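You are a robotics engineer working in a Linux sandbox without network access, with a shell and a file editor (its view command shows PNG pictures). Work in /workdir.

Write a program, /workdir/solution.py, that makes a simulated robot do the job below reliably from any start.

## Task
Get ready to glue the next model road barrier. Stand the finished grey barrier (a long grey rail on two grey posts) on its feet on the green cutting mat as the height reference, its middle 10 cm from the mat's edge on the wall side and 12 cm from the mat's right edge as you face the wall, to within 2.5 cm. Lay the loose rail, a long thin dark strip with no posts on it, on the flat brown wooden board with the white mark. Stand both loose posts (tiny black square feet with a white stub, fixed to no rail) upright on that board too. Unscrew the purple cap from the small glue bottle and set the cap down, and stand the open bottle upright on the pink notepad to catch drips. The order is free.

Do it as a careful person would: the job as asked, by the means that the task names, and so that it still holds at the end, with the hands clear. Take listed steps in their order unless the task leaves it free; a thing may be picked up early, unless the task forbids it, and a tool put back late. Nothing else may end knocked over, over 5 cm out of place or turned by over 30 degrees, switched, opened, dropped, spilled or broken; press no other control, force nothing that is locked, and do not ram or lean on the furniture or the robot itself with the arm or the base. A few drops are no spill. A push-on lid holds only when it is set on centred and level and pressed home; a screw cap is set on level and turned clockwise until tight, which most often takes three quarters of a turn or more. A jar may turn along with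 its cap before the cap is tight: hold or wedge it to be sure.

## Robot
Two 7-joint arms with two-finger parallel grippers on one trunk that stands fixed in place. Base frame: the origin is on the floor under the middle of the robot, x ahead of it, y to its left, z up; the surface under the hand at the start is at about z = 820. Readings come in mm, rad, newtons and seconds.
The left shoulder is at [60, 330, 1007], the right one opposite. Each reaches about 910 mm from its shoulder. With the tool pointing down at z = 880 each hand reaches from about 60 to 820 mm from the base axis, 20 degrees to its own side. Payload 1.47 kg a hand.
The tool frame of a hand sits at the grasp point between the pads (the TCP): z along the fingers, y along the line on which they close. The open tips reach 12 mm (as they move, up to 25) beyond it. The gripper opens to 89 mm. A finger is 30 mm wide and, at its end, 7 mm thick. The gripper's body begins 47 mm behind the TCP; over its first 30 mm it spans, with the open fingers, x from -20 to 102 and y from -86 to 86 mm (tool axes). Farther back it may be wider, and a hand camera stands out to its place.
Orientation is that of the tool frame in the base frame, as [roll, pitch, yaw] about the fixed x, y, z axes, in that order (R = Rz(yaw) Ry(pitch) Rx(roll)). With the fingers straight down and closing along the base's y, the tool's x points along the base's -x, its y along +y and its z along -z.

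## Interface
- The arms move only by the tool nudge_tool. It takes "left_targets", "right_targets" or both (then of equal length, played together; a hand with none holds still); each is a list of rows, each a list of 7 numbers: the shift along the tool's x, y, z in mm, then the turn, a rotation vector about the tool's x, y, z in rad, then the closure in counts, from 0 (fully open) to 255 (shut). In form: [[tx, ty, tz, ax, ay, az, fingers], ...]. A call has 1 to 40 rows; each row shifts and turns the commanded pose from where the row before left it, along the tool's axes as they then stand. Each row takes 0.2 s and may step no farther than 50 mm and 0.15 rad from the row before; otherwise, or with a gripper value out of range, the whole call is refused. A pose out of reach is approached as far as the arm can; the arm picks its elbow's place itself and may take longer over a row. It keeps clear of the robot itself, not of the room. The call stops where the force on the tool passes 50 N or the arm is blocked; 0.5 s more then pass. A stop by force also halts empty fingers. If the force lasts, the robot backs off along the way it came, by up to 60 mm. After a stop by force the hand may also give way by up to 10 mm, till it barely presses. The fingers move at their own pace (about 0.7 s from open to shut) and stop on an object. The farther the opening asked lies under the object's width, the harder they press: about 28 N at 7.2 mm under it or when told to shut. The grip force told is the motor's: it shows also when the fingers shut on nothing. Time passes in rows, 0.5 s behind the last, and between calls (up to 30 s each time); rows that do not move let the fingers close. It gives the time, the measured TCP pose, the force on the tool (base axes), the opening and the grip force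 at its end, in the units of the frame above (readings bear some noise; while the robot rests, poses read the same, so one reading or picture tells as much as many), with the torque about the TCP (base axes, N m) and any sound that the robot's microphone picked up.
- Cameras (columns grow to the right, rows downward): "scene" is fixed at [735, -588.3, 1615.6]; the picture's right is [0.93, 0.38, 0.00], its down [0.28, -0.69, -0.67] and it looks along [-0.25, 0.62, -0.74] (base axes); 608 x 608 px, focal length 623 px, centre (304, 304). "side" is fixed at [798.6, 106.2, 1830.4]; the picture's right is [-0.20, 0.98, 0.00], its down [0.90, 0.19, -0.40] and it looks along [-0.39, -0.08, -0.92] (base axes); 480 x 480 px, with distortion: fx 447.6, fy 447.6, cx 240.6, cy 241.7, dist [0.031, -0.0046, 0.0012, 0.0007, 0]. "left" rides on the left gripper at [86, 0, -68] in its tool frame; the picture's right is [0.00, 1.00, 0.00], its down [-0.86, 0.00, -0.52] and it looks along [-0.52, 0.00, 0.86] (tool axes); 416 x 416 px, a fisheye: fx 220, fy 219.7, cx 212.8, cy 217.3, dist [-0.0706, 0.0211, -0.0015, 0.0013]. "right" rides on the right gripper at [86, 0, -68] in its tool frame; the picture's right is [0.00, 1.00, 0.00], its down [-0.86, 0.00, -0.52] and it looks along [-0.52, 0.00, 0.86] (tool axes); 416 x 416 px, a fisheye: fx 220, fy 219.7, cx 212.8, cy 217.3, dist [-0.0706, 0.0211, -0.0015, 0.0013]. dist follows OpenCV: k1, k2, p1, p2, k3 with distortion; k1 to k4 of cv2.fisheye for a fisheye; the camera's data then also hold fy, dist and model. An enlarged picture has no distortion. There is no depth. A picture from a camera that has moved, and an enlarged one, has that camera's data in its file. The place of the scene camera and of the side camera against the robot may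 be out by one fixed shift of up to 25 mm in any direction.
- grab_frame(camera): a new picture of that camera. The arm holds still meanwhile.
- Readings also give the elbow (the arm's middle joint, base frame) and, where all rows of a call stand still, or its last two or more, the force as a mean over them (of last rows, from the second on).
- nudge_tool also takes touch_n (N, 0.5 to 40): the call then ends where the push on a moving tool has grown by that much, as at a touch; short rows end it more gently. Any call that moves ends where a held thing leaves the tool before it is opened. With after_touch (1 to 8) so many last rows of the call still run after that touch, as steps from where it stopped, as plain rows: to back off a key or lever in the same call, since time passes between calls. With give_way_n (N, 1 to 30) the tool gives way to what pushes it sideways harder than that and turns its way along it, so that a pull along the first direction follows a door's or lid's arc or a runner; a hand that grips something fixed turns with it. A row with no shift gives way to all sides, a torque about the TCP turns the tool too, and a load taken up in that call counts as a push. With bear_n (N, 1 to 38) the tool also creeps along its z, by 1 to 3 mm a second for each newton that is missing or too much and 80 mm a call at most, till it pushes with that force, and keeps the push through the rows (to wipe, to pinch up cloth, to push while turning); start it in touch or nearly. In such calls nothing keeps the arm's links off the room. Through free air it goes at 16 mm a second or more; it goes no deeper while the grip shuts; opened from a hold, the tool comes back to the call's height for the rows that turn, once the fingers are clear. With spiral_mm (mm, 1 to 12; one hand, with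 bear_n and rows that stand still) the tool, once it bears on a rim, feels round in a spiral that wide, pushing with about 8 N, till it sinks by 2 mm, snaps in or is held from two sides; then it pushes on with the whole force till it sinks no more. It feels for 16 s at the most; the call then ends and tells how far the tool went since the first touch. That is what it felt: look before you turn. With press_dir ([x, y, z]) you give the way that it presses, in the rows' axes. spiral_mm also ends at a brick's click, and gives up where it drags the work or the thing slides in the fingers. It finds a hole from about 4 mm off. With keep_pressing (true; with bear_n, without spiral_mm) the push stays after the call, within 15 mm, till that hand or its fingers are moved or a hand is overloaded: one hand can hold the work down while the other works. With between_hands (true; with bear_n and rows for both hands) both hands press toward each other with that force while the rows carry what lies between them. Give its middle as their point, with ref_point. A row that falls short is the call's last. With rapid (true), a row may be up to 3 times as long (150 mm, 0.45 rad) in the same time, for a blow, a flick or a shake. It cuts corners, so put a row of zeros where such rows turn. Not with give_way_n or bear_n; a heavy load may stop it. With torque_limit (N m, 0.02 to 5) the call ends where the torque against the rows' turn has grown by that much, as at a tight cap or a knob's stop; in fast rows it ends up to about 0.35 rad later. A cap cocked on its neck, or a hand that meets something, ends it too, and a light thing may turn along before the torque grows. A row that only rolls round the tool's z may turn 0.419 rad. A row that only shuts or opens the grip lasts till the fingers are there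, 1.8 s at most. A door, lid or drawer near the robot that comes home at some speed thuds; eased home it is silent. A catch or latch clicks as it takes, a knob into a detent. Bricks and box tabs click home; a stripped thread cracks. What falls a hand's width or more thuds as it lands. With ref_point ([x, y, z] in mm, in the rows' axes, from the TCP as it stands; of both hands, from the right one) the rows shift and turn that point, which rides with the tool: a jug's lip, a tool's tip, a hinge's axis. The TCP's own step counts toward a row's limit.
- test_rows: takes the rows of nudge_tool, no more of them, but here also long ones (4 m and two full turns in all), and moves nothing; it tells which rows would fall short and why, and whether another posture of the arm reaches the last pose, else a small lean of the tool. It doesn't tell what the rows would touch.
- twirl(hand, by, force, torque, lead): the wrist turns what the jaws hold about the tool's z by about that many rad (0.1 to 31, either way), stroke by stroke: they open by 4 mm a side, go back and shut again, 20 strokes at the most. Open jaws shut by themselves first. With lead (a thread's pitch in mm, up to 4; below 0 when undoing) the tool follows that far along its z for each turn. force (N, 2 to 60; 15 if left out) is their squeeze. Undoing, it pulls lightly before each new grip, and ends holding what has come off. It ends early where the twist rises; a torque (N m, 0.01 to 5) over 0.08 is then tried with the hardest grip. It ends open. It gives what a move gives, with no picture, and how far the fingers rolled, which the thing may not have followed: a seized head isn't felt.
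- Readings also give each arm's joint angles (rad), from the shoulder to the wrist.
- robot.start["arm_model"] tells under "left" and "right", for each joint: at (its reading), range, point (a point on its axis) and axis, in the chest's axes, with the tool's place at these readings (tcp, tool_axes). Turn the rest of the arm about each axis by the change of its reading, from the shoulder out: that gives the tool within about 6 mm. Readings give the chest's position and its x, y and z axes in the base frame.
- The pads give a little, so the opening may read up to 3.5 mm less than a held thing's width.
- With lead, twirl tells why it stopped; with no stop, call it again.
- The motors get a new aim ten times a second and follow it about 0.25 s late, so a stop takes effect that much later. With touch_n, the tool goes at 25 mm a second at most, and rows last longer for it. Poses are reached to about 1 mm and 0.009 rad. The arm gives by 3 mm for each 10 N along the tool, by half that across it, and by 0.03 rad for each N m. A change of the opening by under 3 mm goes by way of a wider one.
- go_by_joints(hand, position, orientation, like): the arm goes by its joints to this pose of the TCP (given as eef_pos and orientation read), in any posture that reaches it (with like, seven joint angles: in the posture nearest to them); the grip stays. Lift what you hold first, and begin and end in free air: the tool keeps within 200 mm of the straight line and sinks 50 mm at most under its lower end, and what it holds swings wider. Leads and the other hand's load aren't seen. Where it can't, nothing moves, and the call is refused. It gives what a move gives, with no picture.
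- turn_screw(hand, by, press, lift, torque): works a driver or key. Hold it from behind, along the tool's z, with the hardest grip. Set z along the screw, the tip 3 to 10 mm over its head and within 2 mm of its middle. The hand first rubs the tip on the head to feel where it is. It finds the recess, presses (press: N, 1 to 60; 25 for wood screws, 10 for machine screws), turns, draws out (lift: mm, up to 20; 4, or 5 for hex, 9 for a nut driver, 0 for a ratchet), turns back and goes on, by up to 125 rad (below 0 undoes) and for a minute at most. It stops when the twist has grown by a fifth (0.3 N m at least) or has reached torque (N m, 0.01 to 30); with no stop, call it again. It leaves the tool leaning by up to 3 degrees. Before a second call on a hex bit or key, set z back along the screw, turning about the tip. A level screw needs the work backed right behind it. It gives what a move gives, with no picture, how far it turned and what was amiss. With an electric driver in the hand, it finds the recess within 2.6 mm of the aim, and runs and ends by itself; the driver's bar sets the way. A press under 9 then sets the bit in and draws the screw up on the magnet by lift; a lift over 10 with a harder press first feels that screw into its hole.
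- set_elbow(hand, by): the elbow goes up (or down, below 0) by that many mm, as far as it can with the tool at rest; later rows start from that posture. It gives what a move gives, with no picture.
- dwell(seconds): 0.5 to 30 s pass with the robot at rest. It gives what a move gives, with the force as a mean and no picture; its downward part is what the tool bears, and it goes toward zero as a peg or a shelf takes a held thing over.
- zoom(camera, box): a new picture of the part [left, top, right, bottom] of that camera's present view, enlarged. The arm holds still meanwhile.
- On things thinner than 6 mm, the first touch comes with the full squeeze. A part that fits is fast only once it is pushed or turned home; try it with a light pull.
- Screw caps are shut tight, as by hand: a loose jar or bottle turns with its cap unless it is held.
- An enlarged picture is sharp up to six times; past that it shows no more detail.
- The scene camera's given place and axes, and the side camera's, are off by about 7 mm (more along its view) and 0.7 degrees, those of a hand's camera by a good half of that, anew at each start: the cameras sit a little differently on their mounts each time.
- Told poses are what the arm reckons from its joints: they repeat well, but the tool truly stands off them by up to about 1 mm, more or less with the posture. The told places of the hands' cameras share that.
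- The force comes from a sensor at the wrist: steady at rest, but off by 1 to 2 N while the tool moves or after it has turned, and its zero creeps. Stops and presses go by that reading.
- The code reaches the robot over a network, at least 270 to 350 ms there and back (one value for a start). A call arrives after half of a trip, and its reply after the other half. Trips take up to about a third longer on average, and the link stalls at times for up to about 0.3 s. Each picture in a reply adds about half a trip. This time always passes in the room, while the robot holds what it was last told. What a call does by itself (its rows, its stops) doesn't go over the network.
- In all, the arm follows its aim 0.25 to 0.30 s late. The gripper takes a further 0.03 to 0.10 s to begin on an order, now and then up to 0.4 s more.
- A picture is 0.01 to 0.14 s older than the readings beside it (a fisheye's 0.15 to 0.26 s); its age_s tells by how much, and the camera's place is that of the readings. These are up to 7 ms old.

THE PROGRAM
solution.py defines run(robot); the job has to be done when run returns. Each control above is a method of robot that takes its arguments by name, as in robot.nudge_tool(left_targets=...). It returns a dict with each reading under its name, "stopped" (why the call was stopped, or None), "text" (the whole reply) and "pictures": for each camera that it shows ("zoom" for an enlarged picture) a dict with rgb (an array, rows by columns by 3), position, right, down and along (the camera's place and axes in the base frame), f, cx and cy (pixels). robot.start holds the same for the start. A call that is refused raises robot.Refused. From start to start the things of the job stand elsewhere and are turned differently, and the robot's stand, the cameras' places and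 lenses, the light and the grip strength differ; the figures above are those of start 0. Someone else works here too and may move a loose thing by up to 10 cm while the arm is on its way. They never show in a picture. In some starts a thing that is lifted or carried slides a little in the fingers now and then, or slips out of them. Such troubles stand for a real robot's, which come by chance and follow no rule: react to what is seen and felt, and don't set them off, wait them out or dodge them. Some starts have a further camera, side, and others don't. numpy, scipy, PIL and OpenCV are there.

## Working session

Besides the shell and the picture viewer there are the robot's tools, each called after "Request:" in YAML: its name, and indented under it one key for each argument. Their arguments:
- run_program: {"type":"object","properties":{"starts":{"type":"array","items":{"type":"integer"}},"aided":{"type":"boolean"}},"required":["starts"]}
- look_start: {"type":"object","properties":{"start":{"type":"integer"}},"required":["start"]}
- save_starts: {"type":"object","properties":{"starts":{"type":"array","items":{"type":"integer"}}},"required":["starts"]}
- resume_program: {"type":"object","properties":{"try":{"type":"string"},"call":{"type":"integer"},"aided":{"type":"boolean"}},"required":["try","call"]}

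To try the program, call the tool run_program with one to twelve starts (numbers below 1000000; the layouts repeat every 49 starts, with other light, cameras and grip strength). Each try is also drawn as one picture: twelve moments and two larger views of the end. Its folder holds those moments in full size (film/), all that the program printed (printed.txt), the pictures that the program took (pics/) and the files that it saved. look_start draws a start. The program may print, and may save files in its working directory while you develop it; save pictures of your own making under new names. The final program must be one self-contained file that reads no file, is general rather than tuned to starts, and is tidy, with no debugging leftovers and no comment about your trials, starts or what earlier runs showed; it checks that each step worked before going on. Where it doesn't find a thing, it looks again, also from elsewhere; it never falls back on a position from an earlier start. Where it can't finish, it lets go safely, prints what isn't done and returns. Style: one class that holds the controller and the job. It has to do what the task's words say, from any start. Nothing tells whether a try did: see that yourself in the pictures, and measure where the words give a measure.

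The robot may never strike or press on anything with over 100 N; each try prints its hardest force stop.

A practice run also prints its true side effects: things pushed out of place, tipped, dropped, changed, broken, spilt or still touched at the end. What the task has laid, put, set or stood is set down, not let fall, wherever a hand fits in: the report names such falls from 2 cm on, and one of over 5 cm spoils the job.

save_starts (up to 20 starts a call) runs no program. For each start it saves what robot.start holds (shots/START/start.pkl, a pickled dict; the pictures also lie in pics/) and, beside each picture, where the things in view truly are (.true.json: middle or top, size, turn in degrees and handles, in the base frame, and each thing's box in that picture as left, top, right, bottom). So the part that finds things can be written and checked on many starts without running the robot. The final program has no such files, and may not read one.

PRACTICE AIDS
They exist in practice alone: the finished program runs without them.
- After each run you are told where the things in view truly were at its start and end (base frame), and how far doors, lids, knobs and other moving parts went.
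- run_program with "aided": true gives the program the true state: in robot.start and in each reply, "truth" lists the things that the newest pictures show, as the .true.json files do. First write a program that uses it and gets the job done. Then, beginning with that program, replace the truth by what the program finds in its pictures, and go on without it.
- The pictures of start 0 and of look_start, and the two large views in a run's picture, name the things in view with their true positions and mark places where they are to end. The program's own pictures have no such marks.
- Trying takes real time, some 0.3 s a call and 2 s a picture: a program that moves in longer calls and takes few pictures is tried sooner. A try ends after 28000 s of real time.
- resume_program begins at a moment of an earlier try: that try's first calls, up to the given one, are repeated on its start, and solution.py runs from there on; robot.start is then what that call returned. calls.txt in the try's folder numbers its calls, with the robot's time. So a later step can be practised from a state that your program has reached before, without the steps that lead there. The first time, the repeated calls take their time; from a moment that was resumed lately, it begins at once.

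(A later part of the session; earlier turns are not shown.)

Request:
run_program:
  starts: [51,53,55,57,59,62]
  aided: true

```text
start 51: the program ran to its end; ended at 976 s after 449 calls; force stops 0; side effects: super glue tipped; picture: runs/016_start51/film.png
truly, at the start (base frame, mm): grey model barrier middle [364.0, -155.0, 829.0], turned -90.0 degrees; cutting mat middle [715.0, 0.0, 821.0], turned -90.0 degrees; barrier rail middle [380.0, 280.0, 852.0], turned -90.0 degrees; diorama base board middle [490.0, 50.0, 824.0], turned -90.0 degrees; super glue bottle middle [480.0, -160.0, 862.0], turned -90.0 degrees; sticky notes middle [460.0, -260.0, 825.0], turned -168.0 degrees; barrier post middle [314.0, 82.0, 829.0], turned -95.0 degrees; barrier post middle [315.0, -52.0, 829.0], turned -125.0 degrees; super glue cap middle [480.0, -160.0, 892.0], turned -90.0 degrees; sanding block middle [380.0, 280.0, 835.0], turned 0.0 degrees; pigment dish middle [600.0, -290.0, 826.0], turned -90.0 degrees; brown paint dish middle [690.0, -290.0, 826.0], turned -90.0 degrees; scouring sponge middle [630.0, -480.0, 836.0]; glued barrier rail middle [690.0, 59.0, 836.0], turned -106.0 degrees; red paint brush middle [680.0, -360.0, 825.0], turned 0.0 degrees; primer spray button middle [630.0, -585.0, 972.0], slid to -0.0 (shut 0.0, open 3.0)
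truly, at the end (base frame, mm): grey model barrier middle [400.0, 3.0, 829.0], turned -92.0 degrees; cutting mat middle [715.0, 0.0, 821.0], turned -90.0 degrees; barrier rail middle [517.0, 50.0, 831.0], turned -90.0 degrees; diorama base board middle [490.0, 50.0, 824.0], turned -90.0 degrees; super glue bottle middle [372.0, -268.0, 834.0], turned 0.0 degrees; sticky notes middle [460.0, -260.0, 825.0], turned -168.0 degrees; barrier post middle [469.0, 131.0, 838.0], turned -91.0 degrees; barrier post middle [470.0, -29.0, 838.0], turned -60.0 degrees; super glue cap middle [372.0, -301.0, 834.0], turned -180.0 degrees; sanding block middle [380.0, 280.0, 835.0], turned 0.0 degrees; rusty model barrier middle [600.0, 460.0, 829.0], turned -90.0 degrees; primer spray button middle [630.0, -585.0, 972.0], slid to -0.0 (shut 0.0, open 3.0); pigment dish middle [600.0, -290.0, 826.0], turned -90.0 degrees; scouring sponge middle [630.0, -480.0, 836.0]; primer can middle [630.0, -585.0, 891.0], turned -90.0 degrees; black pigment brush middle [680.0, -395.0, 825.0], turned 0.0 degrees
truly, parts that move: primer spray button slides from 0 (shut) to 3 (open) mm: -0 at the start, -0 to -0 on the way, -0 at the end; height gauge head slides from 0 (shut) to 95 (open) mm: 60 at the start, 60 to 60 on the way, 60 at the end
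Trouble: test drop barrier
Trouble: the barrier is nowhere to be seen
Trouble: test drop cap
Trouble: the cap is nowhere to be seen
Trouble: the bottle is no longer under the hand
Trouble: test drop bottle
Trouble: test drop rail
Trouble: test drop first post
Trouble: test drop second post
Trouble: the fingers missed the barrier
Trouble: the fingers missed the barrier
Trouble: the bottle is no longer under the hand
Trouble: the bottle is no longer under the hand
Trouble: the barrier is not where it was
Trouble: the barrier is nowhere to be seen
Trouble: the bottle is no longer under the hand
Trouble: the bottle is no longer under the hand
Trouble: the barrier is nowhere to be seen
Trouble: the barrier is nowhere to be seen
Trouble: the bottle is no longer under the hand
Trouble: the bottle is no longer under the hand
Not seen in its place: barrier, bottle

start 53: the program ran to its end; ended at 1014 s after 488 calls; force stops 0; side effects: post tipped; super glue tipped; primed barrier was dropped, not set down; picture: runs/016_start53/film.png
truly, at the start (base frame, mm): grey model barrier middle [360.0, -166.0, 829.0], turned -90.0 degrees; cutting mat middle [715.0, 0.0, 821.0], turned -90.0 degrees; barrier rail middle [380.0, 280.0, 852.0], turned -90.0 degrees; diorama base board middle [490.0, 50.0, 824.0], turned -90.0 degrees; super glue bottle middle [480.0, -160.0, 862.0], turned -90.0 degrees; sticky notes middle [402.0, -477.0, 825.0], turned 12.0 degrees; barrier post middle [319.0, 88.0, 829.0], turned -137.0 degrees; barrier post middle [412.0, -79.0, 829.0], turned -57.0 degrees; super glue cap middle [480.0, -160.0, 892.0], turned -90.0 degrees; pigment dish middle [600.0, -290.0, 826.0], turned -90.0 degrees; sanding block middle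 [380.0, 280.0, 835.0], turned 0.0 degrees; brown paint dish middle [690.0, -290.0, 826.0], turned -90.0 degrees; red paint brush middle [680.0, -360.0, 825.0], turned 0.0 degrees; scouring sponge middle [630.0, -480.0, 836.0]; black pigment brush middle [680.0, -395.0, 825.0], turned 0.0 degrees; primer spray button middle [630.0, -585.0, 972.0], slid to -0.0 (shut 0.0, open 3.0)
truly, at the end (base frame, mm): grey model barrier middle [423.0, -82.0, 836.0], turned -131.0 degrees; cutting mat middle [715.0, 0.0, 821.0], turned -90.0 degrees; barrier rail middle [433.0, 136.0, 822.0], turned -90.0 degrees; diorama base board middle [490.0, 50.0, 824.0], turned -90.0 degrees; super glue bottle middle [394.0, -458.0, 843.0], turned 6.0 degrees; sticky notes middle [402.0, -477.0, 825.0], turned 12.0 degrees; barrier post middle [472.0, 130.0, 838.0], turned -120.0 degrees; barrier post middle [417.0, -54.0, 826.0], turned 162.0 degrees; sanding block middle [380.0, 280.0, 835.0], turned 0.0 degrees; rusty model barrier middle [600.0, 460.0, 829.0], turned -90.0 degrees; primer spray button middle [630.0, -585.0, 972.0], slid to -0.0 (shut 0.0, open 3.0); pigment dish middle [600.0, -290.0, 826.0], turned -90.0 degrees; scouring sponge middle [630.0, -480.0, 836.0]; primer can middle [630.0, -585.0, 891.0], turned -90.0 degrees; super glue cap middle [443.0, -99.0, 836.0], turned -167.0 degrees; black pigment brush middle [680.0, -395.0, 825.0], turned 0.0 degrees
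truly, parts that move: primer spray button slides from 0 (shut) to 3 (open) mm: -0 at the start, -0 to -0 on the way, -0 at the end; height gauge head slides from 0 (shut) to 95 (open) mm: 60 at the start, 60 to 60 on the way, 60 at the end
Trouble: test drop barrier
Trouble: no hand can take the barrier to its place
Trouble: test drop cap
Trouble: test drop bottle
Trouble: the bottle is no longer under the hand
Trouble: test drop rail
Trouble: no hand can take the rail to its place
Trouble: test drop first post
Trouble: test drop second post
Trouble: the barrier is nowhere to be seen
Trouble: the barrier is nowhere to be seen
Trouble: the bottle is no longer under the hand
Trouble: the bottle is no longer under the hand
Trouble: no hand can take the rail to its place
Trouble: no hand can take the rail to its place
Trouble: the barrier is nowhere to be seen
Trouble: the barrier is nowhere to be seen
Trouble: the bottle is no longer under the hand
Trouble: the bottle is no longer under the hand
Trouble: no hand can take the rail to its place
Trouble: no hand can take the rail to its place
Trouble: the barrier is nowhere to be seen
Trouble: the barrier is nowhere to be seen
Trouble: the bottle is no longer under the hand
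Trouble: the bottle is no longer under the hand
Trouble: no hand can take the rail to its place
Trouble: no hand can take the rail to its place
Not seen in its place: barrier, bottle, rail

start 55: the program ran to its end; ended at 1361 s after 615 calls; force stops 0; side effects: none; picture: runs/016_start55/film.png
truly, at the start (base frame, mm): grey model barrier middle [471.0, -257.0, 829.0], turned -90.0 degrees; cutting mat middle [765.0, 50.0, 821.0], turned -90.0 degrees; barrier rail middle [430.0, 330.0, 852.0], turned -90.0 degrees; diorama base board middle [540.0, 100.0, 824.0], turned -90.0 degrees; super glue bottle middle [530.0, -110.0, 862.0], turned -90.0 degrees; sticky notes middle [546.0, -330.0, 825.0], turned -122.0 degrees; barrier post middle [458.0, 132.0, 829.0], turned 35.0 degrees; barrier post middle [381.0, 48.0, 829.0], turned -124.0 degrees; super glue cap middle [530.0, -110.0, 892.0], turned -90.0 degrees; sanding block middle [430.0, 330.0, 835.0], turned 0.0 degrees; glued barrier rail middle [740.0, 109.0, 836.0], turned -106.0 degrees; glued barrier post middle [730.0, 41.0, 832.0], turned -100.0 degrees; pigment dish middle [650.0, -240.0, 826.0], turned -90.0 degrees
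truly, at the end (base frame, mm): grey model barrier middle [581.0, -153.0, 829.0], turned -90.0 degrees; cutting mat middle [765.0, 50.0, 821.0], turned -90.0 degrees; barrier rail middle [570.0, 98.0, 831.0], turned -90.0 degrees; diorama base board middle [540.0, 100.0, 824.0], turned -90.0 degrees; super glue bottle middle [542.0, -109.0, 862.0], turned -89.0 degrees; sticky notes middle [546.0, -330.0, 825.0], turned -122.0 degrees; barrier post middle [513.0, 186.0, 838.0], turned -114.0 degrees; barrier post middle [525.0, 17.0, 838.0], turned -120.0 degrees; sanding block middle [430.0, 330.0, 835.0], turned 0.0 degrees; primer spray button middle [680.0, -535.0, 972.0], slid to -0.0 (shut 0.0, open 3.0); rusty model barrier middle [650.0, 510.0, 829.0], turned -90.0 degrees; primer can middle [680.0, -535.0, 891.0], turned -90.0 degrees; scouring sponge middle [680.0, -430.0, 836.0]; super glue cap middle [542.0, -109.0, 892.0], turned -89.0 degrees; pigment dish middle [650.0, -240.0, 826.0], turned -90.0 degrees; pencil middle [740.0, 315.0, 824.0], turned 2.0 degrees
truly, parts that move: primer spray button slides from 0 (shut) to 3 (open) mm: -0 at the start, -0 to -0 on the way, -0 at the end
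Trouble: the barrier is not where it was
Trouble: test drop barrier
Trouble: the left hand fell short of its aim
Trouble: the left hand fell short of its aim
Trouble: the left hand fell short of its aim
Trouble: the left hand fell short of its aim
Trouble: test drop rail
Trouble: stopped in row 6 (left hand): the held thing left the tool; the commanded pose is now the measured one
Trouble: test drop first post
Trouble: the fingers missed the post
Trouble: test drop second post
Trouble: the fingers missed the barrier
Trouble: the fingers missed the barrier
Trouble: the left hand fell short of its aim
Trouble: the left hand fell short of its aim
Trouble: the left hand fell short of its aim
Trouble: the left hand fell short of its aim
Trouble: the fingers missed the post
Trouble: the fingers missed the post
Trouble: the fingers missed the barrier
Trouble: the fingers missed the barrier
Trouble: the left hand fell short of its aim
Trouble: the left hand fell short of its aim
Trouble: the left hand fell short of its aim
Trouble: the left hand fell short of its aim
Trouble: the fingers missed the post
Trouble: the fingers missed the post
Trouble: the fingers missed the barrier
Trouble: the fingers missed the barrier
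Trouble: the left hand fell short of its aim
Trouble: the left hand fell short of its aim
Trouble: the left hand fell short of its aim
Trouble: the left hand fell short of its aim
Trouble: the fingers missed the post
Not seen in its place: barrier, cap, bottle, first post

start 57: the program ran to its end; ended at 1061 s after 488 calls; force stops 0; side effects: super glue tipped; primed barrier was dropped, not set down; picture: runs/016_start57/film.png
truly, at the start (base frame, mm): grey model barrier middle [486.0, -206.0, 829.0], turned -90.0 degrees; cutting mat middle [765.0, 0.0, 821.0], turned -90.0 degrees; barrier rail middle [430.0, 280.0, 852.0], turned -90.0 degrees; diorama base board middle [531.0, 78.0, 824.0], turned -104.0 degrees; super glue bottle middle [530.0, -160.0, 862.0], turned -90.0 degrees; sticky notes middle [466.0, -451.0, 825.0], turned -56.0 degrees; barrier post middle [354.0, 59.0, 829.0], turned 94.0 degrees; barrier post middle [384.0, -11.0, 829.0], turned 172.0 degrees; super glue cap middle [530.0, -160.0, 892.0], turned -90.0 degrees; sanding block middle [430.0, 280.0, 835.0], turned 0.0 degrees
truly, at the end (base frame, mm): grey model barrier middle [620.0, -180.0, 832.0], turned -148.0 degrees; cutting mat middle [765.0, 0.0, 821.0], turned -90.0 degrees; barrier rail middle [506.0, 84.0, 831.0], turned -104.0 degrees; diorama base board middle [531.0, 78.0, 824.0], turned -104.0 degrees; super glue bottle middle [466.0, -421.0, 843.0], turned -21.0 degrees; sticky notes middle [466.0, -451.0, 825.0], turned -56.0 degrees; barrier post middle [534.0, -4.0, 838.0], turned 76.0 degrees; barrier post middle [575.0, 150.0, 838.0], turned 166.0 degrees; sanding block middle [430.0, 280.0, 835.0], turned 0.0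 degrees; rusty model barrier middle [650.0, 460.0, 829.0], turned -90.0 degrees; primer spray button middle [680.0, -585.0, 972.0], slid to -0.0 (shut 0.0, open 3.0); pigment dish middle [650.0, -290.0, 826.0], turned -90.0 degrees; super glue cap middle [503.0, -133.0, 836.0], turned -117.0 degrees; scouring sponge middle [680.0, -480.0, 836.0]; primer can middle [680.0, -585.0, 891.0], turned -90.0 degrees; black pigment brush middle [730.0, -395.0, 825.0], turned 0.0 degrees
truly, parts that move: primer spray button slides from 0 (shut) to 3 (open) mm: -0 at the start, -0 to -0 on the way, -0 at the end; height gauge head slides from 0 (shut) to 95 (open) mm: 60 at the start, 60 to 60 on the way, 60 at the end
Trouble: test drop barrier
Trouble: the barrier is nowhere to be seen
Trouble: test drop cap
Trouble: test drop bottle
Trouble: the bottle is no longer under the hand
Trouble: test drop rail
Trouble: test drop first post
Trouble: the first post is not where it was
Trouble: test drop second post
Trouble: the barrier is nowhere to be seen
Trouble: the barrier is nowhere to be seen
Trouble: the bottle is no longer under the hand
Trouble: the bottle is no longer under the hand
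Trouble: the barrier is nowhere to be seen
Trouble: the barrier is nowhere to be seen
Trouble: the bottle is no longer under the hand
Trouble: the bottle is no longer under the hand
Trouble: the barrier is nowhere to be seen
Trouble: the barrier is nowhere to be seen
Trouble: the bottle is no longer under the hand
Trouble: the bottle is no longer under the hand
Not seen in its place: barrier, bottle

start 59: the program ran to its end; ended at 947 s after 461 calls; force stops 0; side effects: none; picture: runs/016_start59/film.png
truly, at the start (base frame, mm): grey model barrier middle [378.0, -275.0, 829.0], turned -90.0 degrees; cutting mat middle [765.0, 0.0, 821.0], turned -90.0 degrees; barrier rail middle [430.0, 280.0, 852.0], turned -90.0 degrees; diorama base board middle [521.0, 101.0, 824.0], turned -93.0 degrees; super glue bottle middle [530.0, -160.0, 862.0], turned -90.0 degrees; sticky notes middle [565.0, -498.0, 825.0], turned -84.0 degrees; barrier post middle [365.0, 22.0, 829.0], turned 25.0 degrees; barrier post middle [378.0, -68.0, 829.0], turned 37.0 degrees; super glue cap middle [530.0, -160.0, 892.0], turned -90.0 degrees; sanding block middle [430.0, 280.0, 835.0], turned 0.0 degrees; pigment dish middle [650.0, -290.0, 826.0], turned -90.0 degrees; brown paint dish middle [740.0, -290.0, 826.0], turned -90.0 degrees; red paint brush middle [730.0, -360.0, 825.0], turned 0.0 degrees; scouring sponge middle [680.0, -480.0, 836.0]
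truly, at the end (base frame, mm): grey model barrier middle [818.0, -103.0, 832.0], turned -149.0 degrees; cutting mat middle [765.0, 0.0, 821.0], turned -90.0 degrees; barrier rail middle [455.0, 165.0, 838.0], turned -106.0 degrees; diorama base board middle [521.0, 101.0, 824.0], turned -93.0 degrees; super glue bottle middle [566.0, -499.0, 872.0], turned -75.0 degrees; sticky notes middle [565.0, -498.0, 825.0], turned -84.0 degrees; barrier post middle [457.0, 104.0, 829.0], turned 92.0 degrees; barrier post middle [499.0, 24.0, 838.0], turned 24.0 degrees; sanding block middle [431.0, 280.0, 835.0], turned 1.0 degrees; rusty model barrier middle [650.0, 460.0, 829.0], turned -90.0 degrees; primer spray button middle [680.0, -585.0, 972.0], slid to -0.0 (shut 0.0, open 3.0); pigment dish middle [650.0, -290.0, 826.0], turned -90.0 degrees; scouring sponge middle [680.0, -480.0, 836.0]; super glue cap middle [513.0, -126.0, 836.0], turned -155.0 degrees; primer can middle [680.0, -585.0, 891.0], turned -90.0 degrees; black pigment brush middle [730.0, -395.0, 825.0], turned 0.0 degrees
truly, parts that move: primer spray button slides from 0 (shut) to 3 (open) mm: -0 at the start, -0 to -0 on the way, -0 at the end; height gauge head slides from 0 (shut) to 95 (open) mm: 60 at the start, 60 to 60 on the way, 60 at the end
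Trouble: test drop barrier
Trouble: the barrier is nowhere to be seen
Trouble: test drop cap
Trouble: test drop bottle
Trouble: test drop rail
Trouble: the fingers missed the rail
Trouble: test drop first post
Trouble: test drop second post
Trouble: the second post is nowhere to be seen
Trouble: the fingers missed the barrier
Trouble: the barrier is no longer under the hand
Trouble: the fingers missed the rail
Trouble: the fingers missed the rail
Trouble: no hand can take the second post to its place
Trouble: no hand can take the second post to its place
Trouble: the barrier is no longer under the hand
Trouble: the fingers missed the barrier
Trouble: the rail is not where it was
Trouble: the rail is not where it was
Trouble: no hand can take the second post to its place
Trouble: no hand can take the second post to its place
Trouble: the barrier is no longer under the hand
Trouble: the barrier slipped out of the fingers
Trouble: the rail is not where it was
Trouble: the rail is not where it was
Trouble: no hand can take the second post to its place
Trouble: no hand can take the second post to its place
Not seen in its place: barrier, rail, second post

start 62: the program ran to its end; ended at 1391 s after 671 calls; force stops 0; side effects: rail tipped; super glue tipped; rail was dropped, not set down; super glue was dropped, not set down; picture: runs/016_start62/film.png
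truly, at the start (base frame, mm): grey model barrier middle [462.0, -88.0, 829.0], turned -90.0 degrees; cutting mat middle [765.0, 0.0, 821.0], turned -90.0 degrees; barrier rail middle [430.0, 280.0, 852.0], turned -90.0 degrees; diorama base board middle [540.0, 50.0, 824.0], turned -90.0 degrees; super glue bottle middle [530.0, -160.0, 862.0], turned -90.0 degrees; sticky notes middle [491.0, -272.0, 825.0], turned -19.0 degrees; barrier post middle [390.0, 76.0, 829.0], turned 75.0 degrees; barrier post middle [369.0, -52.0, 829.0], turned 70.0 degrees; super glue cap middle [530.0, -160.0, 892.0], turned -90.0 degrees; sanding block middle [430.0, 280.0, 835.0], turned 0.0 degrees; pigment dish middle [650.0, -290.0, 826.0], turned -90.0 degrees; glued barrier rail middle [740.0, 59.0, 836.0], turned -106.0 degrees; glued barrier post middle [730.0, -9.0, 832.0], turned -100.0 degrees
truly, at the end (base frame, mm): grey model barrier middle [815.0, -104.0, 832.0], turned -130.0 degrees; cutting mat middle [765.0, 0.0, 821.0], turned -90.0 degrees; barrier rail middle [471.0, 125.0, 822.0], turned -86.0 degrees; diorama base board middle [540.0, 50.0, 824.0], turned -90.0 degrees; super glue bottle middle [530.0, -176.0, 834.0], turned -27.0 degrees; sticky notes middle [491.0, -272.0, 825.0], turned -19.0 degrees; barrier post middle [472.0, 104.0, 833.0], turned 93.0 degrees; barrier post middle [561.0, -30.0, 838.0], turned 60.0 degrees; sanding block middle [430.0, 280.0, 835.0], turned 0.0 degrees; rusty model barrier middle [650.0, 460.0, 829.0], turned -90.0 degrees; primer spray button middle [680.0, -585.0, 972.0], slid to -0.0 (shut 0.0, open 3.0); pigment dish middle [650.0, -290.0, 826.0], turned -90.0 degrees; scouring sponge middle [680.0, -480.0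, 836.0]; primer can middle [680.0, -585.0, 891.0], turned -90.0 degrees; black pigment brush middle [730.0, -395.0, 825.0], turned 0.0 degrees; red paint brush middle [730.0, -360.0, 825.0], turned 0.0 degrees
truly, parts that move: primer spray button slides from 0 (shut) to 3 (open) mm: -0 at the start, -0 to -0 on the way, -0 at the end; height gauge head slides from 0 (shut) to 95 (open) mm: 60 at the start, 60 to 60 on the way, 60 at the end
Trouble: test drop barrier
Trouble: the barrier is not where it was
Trouble: test drop cap
Trouble: test drop bottle
Trouble: the bottle is no longer under the hand
Trouble: test drop rail
Trouble: the rail is nowhere to be seen
Trouble: test drop first post
Trouble: the first post is nowhere to be seen
Trouble: test drop second post
Trouble: the bottle is no longer under the hand
Trouble: the bottle is no longer under the hand
Trouble: the rail is nowhere to be seen
Trouble: the rail is nowhere to be seen
Trouble: the first post is nowhere to be seen
Trouble: the first post is nowhere to be seen
Trouble: the bottle is no longer under the hand
Trouble: the bottle is no longer under the hand
Trouble: the rail is nowhere to be seen
Trouble: the rail is nowhere to be seen
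Trouble: the first post is nowhere to be seen
Trouble: the first post is nowhere to be seen
Trouble: the bottle is no longer under the hand
Trouble: the bottle is no longer under the hand
Trouble: the rail is nowhere to be seen
Trouble: the rail is nowhere to be seen
Trouble: the first post is nowhere to be seen
Trouble: the first post is nowhere to be seen
Not seen in its place: bottle, rail, first post
```

```bash
cd /workdir && wc -l main.py && sed -n 1,420p main.py
```

```text
1110 main.py
"""Lay out the parts for gluing a model road barrier and open the glue bottle.

Lengths are in mm and angles in degrees, in the base frame. A hand's pose is
[x, y, z, facing, tilt]: the pinch point between the finger ends, the heading of the hand's camera
side, and how far the fingers lean from straight down toward that heading. A thing's place is
[x, y, z, yaw], with z at its foot.
"""
from contextlib import suppress
from functools import lru_cache
from itertools import product
from types import SimpleNamespace

import cv2
import numpy as np
from scipy import ndimage, optimize
from scipy.spatial.transform import Rotation

TABLE = 820.0
TRAVEL = 1000.0
SHOULDER = {"left": np.array([60.0, 330.0, 1007.0]), "right": np.array([60.0, -330.0, 1007.0])}
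OTHER = {"left": "right", "right": "left"}
PINCH = 14.0                              # from the TCP to the pinch point
TIP = 11.0                                # from the pinch point to the nearly shut finger ends
LENS = np.array([86.0, 0.0, -82.0])       # a hand's camera, from the pinch point in tool axes
WIDE = 89.0
CARRY_GAP = 21.0                          # under a carried thing; it allows for some sliding in the fingers
CAP_SEAT, CAP_PINCH = 56.0, 76.0          # the cap's rim, and where it is gripped, over the bottle's foot
WORKPLACE = (430.0, -80.0)                # both hands work well together here
PARK = {"left": [400, 400, 1030, 0, 10], "right": [400, -400, 1030, 0, 10]}
PARK_JOINTS = np.array([0.2, -0.65, -0.3, 2.4, -0.2, 1.2, 0.0])
SURVEYS = ({"left": [[480, 150, 1020, -90, 10], [620, 120, 1020, -20, 15], [420, 240, 1020, 10, 10]],
            "right": [[460, -190, 1020, 90, 10], [680, -130, 1020, 10, 15], [420, -360, 1020, -10, 10]]},
           {"left": [[330, 60, 1000, -45, 10], [520, 400, 1020, 20, 10]],
            "right": [[330, -170, 1000, 45, 10], [520, -300, 1000, 0, 10], [380, -500, 1020, -30, 10]]})

VIEW_F, VIEW_C = 260.0, 370               # focal length and centre of a straight-down view
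CELL = 4.0                                # of the height map
GRID = np.stack(np.meshgrid(np.arange(100, 1100, CELL), np.arange(-800, 700, CELL), indexing="ij"), -1)


def heading(angle):
    return np.array([np.cos(np.radians(angle)), np.sin(np.radians(angle))])


def box(xs, ys, zs):
    return np.array(list(product(xs, ys, zs)), float)


def slab(length, width, low, high, x=0.0, y=0.0):
    return box((x - length / 2, x + length / 2), (y - width / 2, y + width / 2), (low, high))


def drum(radius, low, high, top_radius=None):
    turn = np.linspace(0, 2 * np.pi, 16, endpoint=False)
    return np.vstack([np.c_[r * np.cos(turn), r * np.sin(turn), np.full(16, z)]
                      for r, z in ((radius, low), (top_radius or radius, high))])


def model(colour, symmetry, least_score, *parts):
    """Convex parts whose outline shows in one colour channel and repeats every `symmetry` degrees."""
    points = np.vstack(parts)
    return SimpleNamespace(colour=colour, symmetry=symmetry, least_score=least_score, parts=parts,
                           radius=np.hypot(points[:, 0], points[:, 1]).max(), height=points[:, 2].max())


def grasps(opening, widths, clearances, turn, tilts, alongs=(0,), across=0):
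    """Poses of a hand in a thing's frame, with the finger ends a clearance above its foot, and their costs."""
    options = [(np.array([along, across, clearance + heading(tilt) @ [TIP, 15], facing, tilt]),
                60 * clearances.index(clearance) + (tilt + abs(along)) / 2)
               for clearance, tilt, along, facing in product(clearances, tilts, alongs, range(0, 360, turn))]
    return SimpleNamespace(opening=opening, widths=widths, options=options)


BOTTLE_BODY = (drum(13.5, 3, 49), drum(13.5, 49, 56, 8))
MODELS = {
    "mat": model("green", 180, 0.6, slab(450, 300, 0, 3)),
    "board": model("brown", 180, 0.45, slab(250, 100, 0, 9)),
    "pad": model("pink", 90, 0.75, slab(76, 76, 0, 10)),
    "barrier": model("grey", 360, 0.7, slab(210, 3, 8, 19, y=-7),
                     *[slab(20, 20, 0, 3, x) for x in (-70, 70)], *[slab(5.5, 11, 3, 19, x) for x in (-70, 70)]),
    "rail": model("grey", 180, 0.7, slab(210, 10, 0, 3)),
    "post": model("neutral", 90, 0.7, slab(20, 20, 0, 3), slab(7, 7, 3, 18)),
    "bottle": model("glue", 0, 0.7, *BOTTLE_BODY, drum(10, 56, 88)),
    "open bottle": model("glue", 0, 0.6, *BOTTLE_BODY, drum(7, 56, 65), drum(4, 65, 85, 1.5)),
    "cap": model("purple", 0, 0.7, drum(10, 0, 32)),
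}
GRASPS = {
    "barrier": grasps(20, (0.5, 7), (3.5, 10.5), 180, (0, 15, 25, 35, 45), alongs=(0, -40, 40), across=-7),
    "rail": grasps(22, (6, 12), (-4, 0), 180, (15,), alongs=(0, -65, 65)),
    "post": grasps(26, (2, 13), (5.5, 10.5), 90, (0, 15)),
    "bottle": grasps(45, (22, 30), (28,), 30, (0, 20)),
    "open bottle": grasps(45, (22, 30), (28,), 30, (0, 20)),
    "cap": grasps(34, (16, 23), (8,), 30, (0, 20)),
}
SURFACES = ("mat", "board", "pad")
DESTINATIONS = {"barrier": "mat", "cap": None, "bottle": "pad", "rail": "board",
                "first post": "board", "second post": "board"}


def bearing(vector):
    return np.degrees(np.arctan2(vector[1], vector[0]))


def wrapped(angle, period=360):
    return (angle + period / 2) % period - period / 2


def apart(a, b):
    return float(np.hypot(a[0] - b[0], a[1] - b[1]))


def placed(points, at):
    """Points of a thing or hand, turned and shifted to the place `at` (or to each of many)."""
    points, at = np.asarray(points, float), np.asarray(at, float)[..., None, :]
    cos, sin = np.cos(np.radians(at[..., 3])), np.sin(np.radians(at[..., 3]))
    x, y, z = points.T
    return np.stack([at[..., 0] + cos * x - sin * y, at[..., 1] + sin * x + cos * y, at[..., 2] + z], -1)


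def raised(pose, by):
    return np.asarray(pose, float) + [0, 0, by, 0, 0]


def tool_axes(facing, tilt):
    return Rotation.from_euler("yz", [-tilt, facing], degrees=True).as_matrix() * [1, -1, -1]


def hand_boxes(opening):
    """Fingers, links, body, camera and wrist as boxes about the pinch point, in tool axes."""
    y = opening / 2
    tip = np.sqrt(55 ** 2 - (y - 8.9) ** 2) - 55 + TIP
    finger = [box((-15, 15), (y, y + 7), (tip - 16, tip)), box((-15, 15), (y, y + 14), (tip - 36, tip - 16)),
              box((-16, 16), (min(y, 20), y + 24), (tip - 68, tip - 36)),
              box((-8, 8), (y, y + 46), (tip - 100, tip - 68))]
    return finger + [part * [1, -1, 1] for part in finger] + [
        box((-23, 23), (-50, 50), (-90, -61)), box((-34, 34), (-50, 50), (-155, -90)),
        box((-55, -33), (-21, 21), (-139, -97)), box((76, 109), (-12, 12), (-110, -76)),
        box((-42, 42), (-42, 42), (-310, -155))]


def filled(part, spacing=6.0):
    """Points all through a part's bounding box."""
    return box(*[np.linspace(a, b, int((b - a) / spacing) + 2) for a, b in zip(part.min(0), part.max(0))])


@lru_cache
def hand_points(tilt, opening):
    """The underside of a hand that faces along x, as points about its pinch point."""
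    points = np.vstack([filled(part, 4) for part in hand_boxes(opening)]) @ tool_axes(0, tilt).T
    points = points[np.argsort(points[:, 2])]
    return points[np.unique(np.rint(points[:, :2] / CELL), axis=0, return_index=True)[1]]


def laden_points(kind, grasp):
    """The same for a hand together with the thing that it holds."""
    load = np.vstack([filled(part) for part in MODELS[kind].parts]) - grasp[:3]
    hand = np.maximum(hand_points(round(grasp[4]), GRASPS[kind].opening), [-np.inf, -np.inf, -grasp[2]])
    return np.vstack([hand, placed(load, [0, 0, 0, -grasp[3]])])


def hand_pose(hand, grasp, at):
    """The pose of a hand that has this grasp on a thing at this place."""
    point = placed([grasp[:3]], at)[0]
    outward = bearing(point - SHOULDER[hand])
    return np.r_[point, outward + wrapped(at[3] + grasp[3] - outward), grasp[4]]


def load_place(grasp, pose):
    """The place of a thing that a hand in this pose has this grasp on."""
    yaw = pose[3] - grasp[3]
    return np.r_[placed([-grasp[:3]], [*pose[:3], yaw])[0], yaw]


def lift_needed(points, pose, heights):
    """How far a hand's points must rise from this pose (or each of many) to clear the heights."""
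    points = placed(points, pose)
    return (heights[cells(points)] - points[..., 2]).max(-1)


def cells(points):
    index = np.rint((np.asarray(points)[..., :2] - GRID[0, 0]) / CELL).astype(int)
    return index[..., 0].clip(0, GRID.shape[0] - 1), index[..., 1].clip(0, GRID.shape[1] - 1)


def grown(image, radius):
    size = 2 * int(round(radius)) + 1
    return cv2.dilate(image, cv2.getStructuringElement(cv2.MORPH_ELLIPSE, (size, size)))


def distinct(sightings):
    """The sightings, best first, without those that repeat a better one."""
    ranked = sorted(sightings, key=lambda thing: -thing.score)
    return [thing for i, thing in enumerate(ranked)
            if all(apart(thing.at, other.at) > 18 or abs(thing.at[2] - other.at[2]) > 12 for other in ranked[:i])]


def darkening(cut):
    """By what share each point of a cut through a picture is darker than both sides of it."""
    return 1 - cut / (np.minimum(np.maximum.accumulate(cut), np.maximum.accumulate(cut[::-1])[::-1]) + 1e-3)


def ramp(value, zero, one):
    return np.clip((value - zero) / (one - zero), 0, 1)


class GluingSetup:
    """The controller and the job. A step that goes wrong raises RuntimeError and is tried anew."""

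    def __init__(self, robot):
        self.robot = robot
        self.state = robot.start
        self.troubles = (RuntimeError, robot.Refused)
        self.pose = {}
        self.axes = {}
        self.opening = {hand: WIDE for hand in SHOULDER}
        self.held = {}
        self.lens_error = {hand: np.zeros(6) for hand in SHOULDER}
        self.kinds = {name: name.split()[-1] for name in (*SURFACES, *DESTINATIONS) if name != "cap"}
        self.things = {}
        self.sighted = set()              # seen since a hand last went for anything
        self.clutter = np.full(GRID.shape[:2], TABLE, np.float32)
        self.on_table = np.zeros(GRID.shape[:2], bool)
        for hand in SHOULDER:
            # A facing counts whole turns, so begin from the way in which the wrist is wound.
            arm = robot.start["arm_model"][hand]
            self.pose[hand] = np.array([0, 0, 0, np.degrees(arm["at"][6]) * np.sign(arm["axis"][6][2]), 0])
            self.read_pose(hand)

    # ------------------------------------------------------------------ motion

    def measured(self, hand):
        axes = Rotation.from_euler("xyz", self.state[hand + "_orientation"]).as_matrix()
        return self.state[hand + "_eef_pos"] + PINCH * axes[:, 2], axes

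    def read_pose(self, hand):
        """Take the measured pose for the commanded one."""
        point, axes = self.measured(hand)
        before = self.pose[hand][3]
        facing = before + wrapped(bearing(axes[:, 1]) + 90 - before)
        self.pose[hand] = np.r_[point, facing, np.degrees(np.arctan2(axes[2, 0], -axes[2, 2]))]
        self.axes[hand] = axes

    def closure(self, hand):
        return float(np.clip(255 - 2.87 * self.opening[hand], 0, 255))

    def width(self, hand):
        return self.state[hand + "_grip_width"]

    def move(self, hand, *waypoints, step=40.0, turn=7.5, touch=None):
        """Go through the poses, `step` mm and `turn` degrees a row at most. True if a touch ended it."""
        pose, axes, rows = self.pose[hand], self.axes[hand], []
        for goal in np.array(waypoints, float):
            count = max(1, np.linalg.norm((goal - pose)[:3]) / step, np.linalg.norm((goal - pose)[3:]) / turn)
            for after in np.linspace(pose, goal, int(np.ceil(count)) + 1)[1:]:
                turned = tool_axes(*after[3:])
                shift = (after - pose)[:3] - PINCH * (turned - axes)[:, 2]
                rows.append(np.r_[axes.T @ shift, Rotation.from_matrix(axes.T @ turned).as_rotvec(),
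                                  self.closure(hand)].tolist())
                pose, axes = after, turned
        options = {"touch_n": touch} if touch else {}
        self.pose[hand] = (self.pose[hand] + pose) / 2
        for first in range(0, len(rows), 40):
            self.state = self.robot.nudge_tool(**{hand + "_targets": rows[first:first + 40]}, **options)
            if self.state["stopped"]:
                self.read_pose(hand)
                if touch and "as was asked" in self.state["stopped"]:
                    return True
                raise RuntimeError(self.state["stopped"])
        self.pose[hand], self.axes[hand] = pose, axes
        if np.linalg.norm(self.measured(hand)[0] - pose[:3]) > 8:
            self.read_pose(hand)
            raise RuntimeError(f"the {hand} hand fell short of its aim")
        return False

    def grip(self, hand, opening):
        self.opening[hand] = opening
        self.state = self.robot.nudge_tool(**{hand + "_targets": [[0] * 6 + [self.closure(hand)]] * 2})
        return self.width(hand)

    def rise(self, hand):
        if self.pose[hand][2] < TRAVEL - 1:
            self.move(hand, *[self.within_reach(hand, raised(self.pose[hand], part * (TRAVEL - self.pose[hand][2])))
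                              for part in (0.4, 1)])

    def fly(self, hand, pose):
        """Take the empty hand, open, to a pose over the top of everything; park the other one first."""
        self.park(OTHER[hand])
        start, end = self.pose[hand].copy(), np.array(pose, float)
        heights = self.height_map(margin=30)
        safe = max(at[2] + lift_needed(hand_points(round(at[4], -1), WIDE), at, heights)
                   for at in np.linspace(start, end, 15))
        start[2], end[2] = np.maximum([start[2], end[2]], min(safe + 25, TRAVEL + 20))
        self.opening[hand] = WIDE
        self.move(hand, self.within_reach(hand, start), self.within_reach(hand, end), pose)
        self.raise_elbow(hand)

    def raise_elbow(self, hand):
        """Keep the elbow up, where the arm reaches farthest and stays well clear of the bench."""
        elbow = self.state[hand + "_elbow"] - SHOULDER[hand]
        wrist = self.wrist(hand, self.pose[hand])
        if abs(elbow[:2] @ heading(bearing(wrist) + 90)) > 120:
            self.state = self.robot.set_elbow(hand=hand, by=250)

    def park(self, hand):
        """Take a hand to its own side of the bench."""
        if apart(self.pose[hand], PARK[hand]) > 5:
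            self.rise(hand)
            self.move(hand, PARK[hand])
            if np.abs(self.state[hand + "_joint angles"] - PARK_JOINTS).max() > 1.6 and not self.held:
                self.unwind(hand)

    def unwind(self, hand):
        """Park a hand that is in free air by way of its joints, in the posture that leaves them the most play."""
        axes = tool_axes(*PARK[hand][3:])
        with suppress(self.robot.Refused):
            self.state = self.robot.go_by_joints(
                hand=hand, position=(PARK[hand][:3] - PINCH * axes[:, 2]).tolist(),
                orientation=Rotation.from_matrix(axes).as_euler("xyz").tolist(), like=PARK_JOINTS.tolist())
            self.pose[hand] = np.array(PARK[hand], float)
            self.read_pose(hand)

    @staticmethod
    def wrist(hand, pose):
        """Where the wrist is, from the shoulder."""
        return pose[:3] - 261 * tool_axes(*pose[3:])[:, 2] - SHOULDER[hand]

    def within_reach(self, hand, pose):
        """The pose, drawn in toward the shoulder as far as need be."""
        pose = np.array(pose, float)
        while apart(pose, SHOULDER[hand]) > 500 and not self.reaches(hand, pose):
            pose[:2] -= 5 * heading(bearing(pose[:3] - SHOULDER[hand]))
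        return pose

    def reaches(self, hand, pose):
        along, wrist = tool_axes(*pose[3:])[:, 2], self.wrist(hand, pose)
        stretch = np.hypot(np.linalg.norm(np.cross(wrist, along)) - 76, wrist @ along)
        return 200 < stretch < 632 and abs(pose[3] - bearing(wrist)) < 140

    def feel_down(self, hand, lowest):
        """Lower the hand till it or its load rests on something, felt twice over. False if nothing was met."""
        met = np.inf
        while self.move(hand, raised(self.pose[hand], lowest - self.pose[hand][2]), step=1.0, touch=2.5):
            if self.pose[hand][2] > met - 0.6:
                return True
            met = self.pose[hand][2]
        return met < np.inf

    # ------------------------------------------------------------------ pictures

    def snapshot(self, hand, picture=None):
        if picture is None:
            picture = self.robot.grab_frame(camera=hand)["pictures"][hand]
        point, axes = self.measured(hand)
        own = [point + filled(part, 10) @ axes.T for part in hand_boxes(self.width(hand))[:10]]
        if hand in self.held:
            load = self.things[self.held[hand].name]
            own += [placed(filled(part, 10), load.at) for part in MODELS[load.kind].parts]
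        return SimpleNamespace(hand=hand, picture=picture, own=own)

    @staticmethod
    def camera(shot, error):
        """Place and axes (as columns) of a picture's camera, given its error on the mount."""
        axes = np.array([shot.picture[key] for key in ("right", "down", "along")]).T
        return shot.picture["position"] + axes @ error[:3], axes @ Rotation.from_rotvec(error[3:]).as_matrix()

    @staticmethod
    def lens_pixels(picture, rays):
        """Where rays, given in the camera's axes, fall in its fisheye picture."""
        off_axis = np.maximum(np.hypot(rays[..., 0], rays[..., 1]), 1e-9)
        angle = np.arctan2(off_axis, rays[..., 2])
        scale = angle * np.polyval([*picture["dist"][::-1], 1], np.minimum(angle, 1.4) ** 2) / off_axis
        return (rays[..., :2] * scale[..., None] * [picture["f"], picture["fy"]]
                + [picture["cx"] - 0.5, picture["cy"] - 0.5]).astype(np.float32)

    def view(self, shot):
        """A hand's picture as if taken straight down, with a one-byte channel for each colour sought."""
        picture = shot.picture
        eye, axes = self.camera(shot, self.lens_error[shot.hand])
        usable = np.ones(picture["rgb"].shape[:2], np.uint8)
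        for part in shot.own:
            outline = self.lens_pixels(picture, (part - eye) @ axes).astype(np.int32)
            cv2.fillConvexPoly(usable, cv2.convexHull(outline), 0)
        usable = 1 - grown(1 - usable, 8)
        rows, columns = np.mgrid[-VIEW_C:VIEW_C, -VIEW_C:VIEW_C].astype(np.float32)
        rays = np.stack([columns, rows, np.full_like(rows, -VIEW_F)], -1) @ axes.astype(np.float32)
        source = np.vstack([self.lens_pixels(picture, strip) for strip in np.array_split(rays, 10)])
        within_lens = rays[..., 2] > 0.47 * np.linalg.norm(rays, axis=2)
        seen = grown(1 - (cv2.remap(usable, source, None, cv2.INTER_NEAREST) & within_lens), 3) == 0
        rgb = cv2.remap(np.ascontiguousarray(picture["rgb"]), source, None, cv2.INTER_CUBIC).astype(np.float32)

        # The bench's wood sets the white balance and the brightness.
        r, g, b = np.moveaxis(rgb, 2, 0)
        wood = seen & (g < 0.9 * r) & (g > 0.68 * r) & (b < 0.78 * g) & (b > 0.55 * g) & (r > 70)
        if wood.sum() > 500:
            rgb *= [1, 0.8, 0.55] / np.percentile(rgb[wood], 80, axis=0)
        else:
            rgb /= 190
        r, g, b = np.moveaxis(rgb, 2, 0)
        value = rgb.max(2)
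        chroma = value - rgb.min(2)
        level = value + 0.05
        lit = [ramp((np.minimum(r, b) - g) / level, 0.02, 0.16), ramp(g, 0.8, 0.65), ramp(b / (r + 0.02), 0.3, 0.45)]
        shaded = [ramp((r - g) / level, 0.32, 0.4), ramp(b / (g + 0.02), 0.6, 0.75), ramp(b / level, 0.22, 0.3),
                  ramp(r, 0.14, 0.2)]
        purple = grown(np.maximum(np.min(lit, 0), np.min(shaded, 0)), 1)
        white = np.min([ramp(chroma / level, 0.36, 0.22), ramp(value, 0.45, 0.65),
                        ramp((r - g) / level, 0.24, 0.16)], 0)
        broad = np.ones((int(36 * VIEW_F / (eye[2] - TABLE)) | 1,) * 2, np.uint8)      # as the floor, unlike a part
        neutral = cv2.morphologyEx(ramp(chroma, 0.42, 0.08), cv2.MORPH_TOPHAT, broad)
        wooden = (seen & (g < 0.92 * r) & (b < 0.85 * g) & (r > 0.25)).astype(np.float32)
        around = cv2.blur(r * wooden, (41, 41)) / (cv2.blur(wooden, (41, 41)) + 1e-3)
        channels = {
            "green": ramp((g - r) / level, -0.15, 0.3),
            "brown": np.where(wooden > 0, ramp(r / (around + 1e-3), 1.15, 0.85), 0.4),
            "pink": np.minimum(ramp((b - g) / level, -0.2, 0.05), ramp((r - np.maximum(g, b)) / level, 0.05, 0.12)),
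            "neutral": neutral,
            "grey": np.minimum(neutral, ramp(value, 1.0, 0.6)),
            "purple": purple,
            "glue": np.minimum(purple + white, 1),
            "white": white,
```

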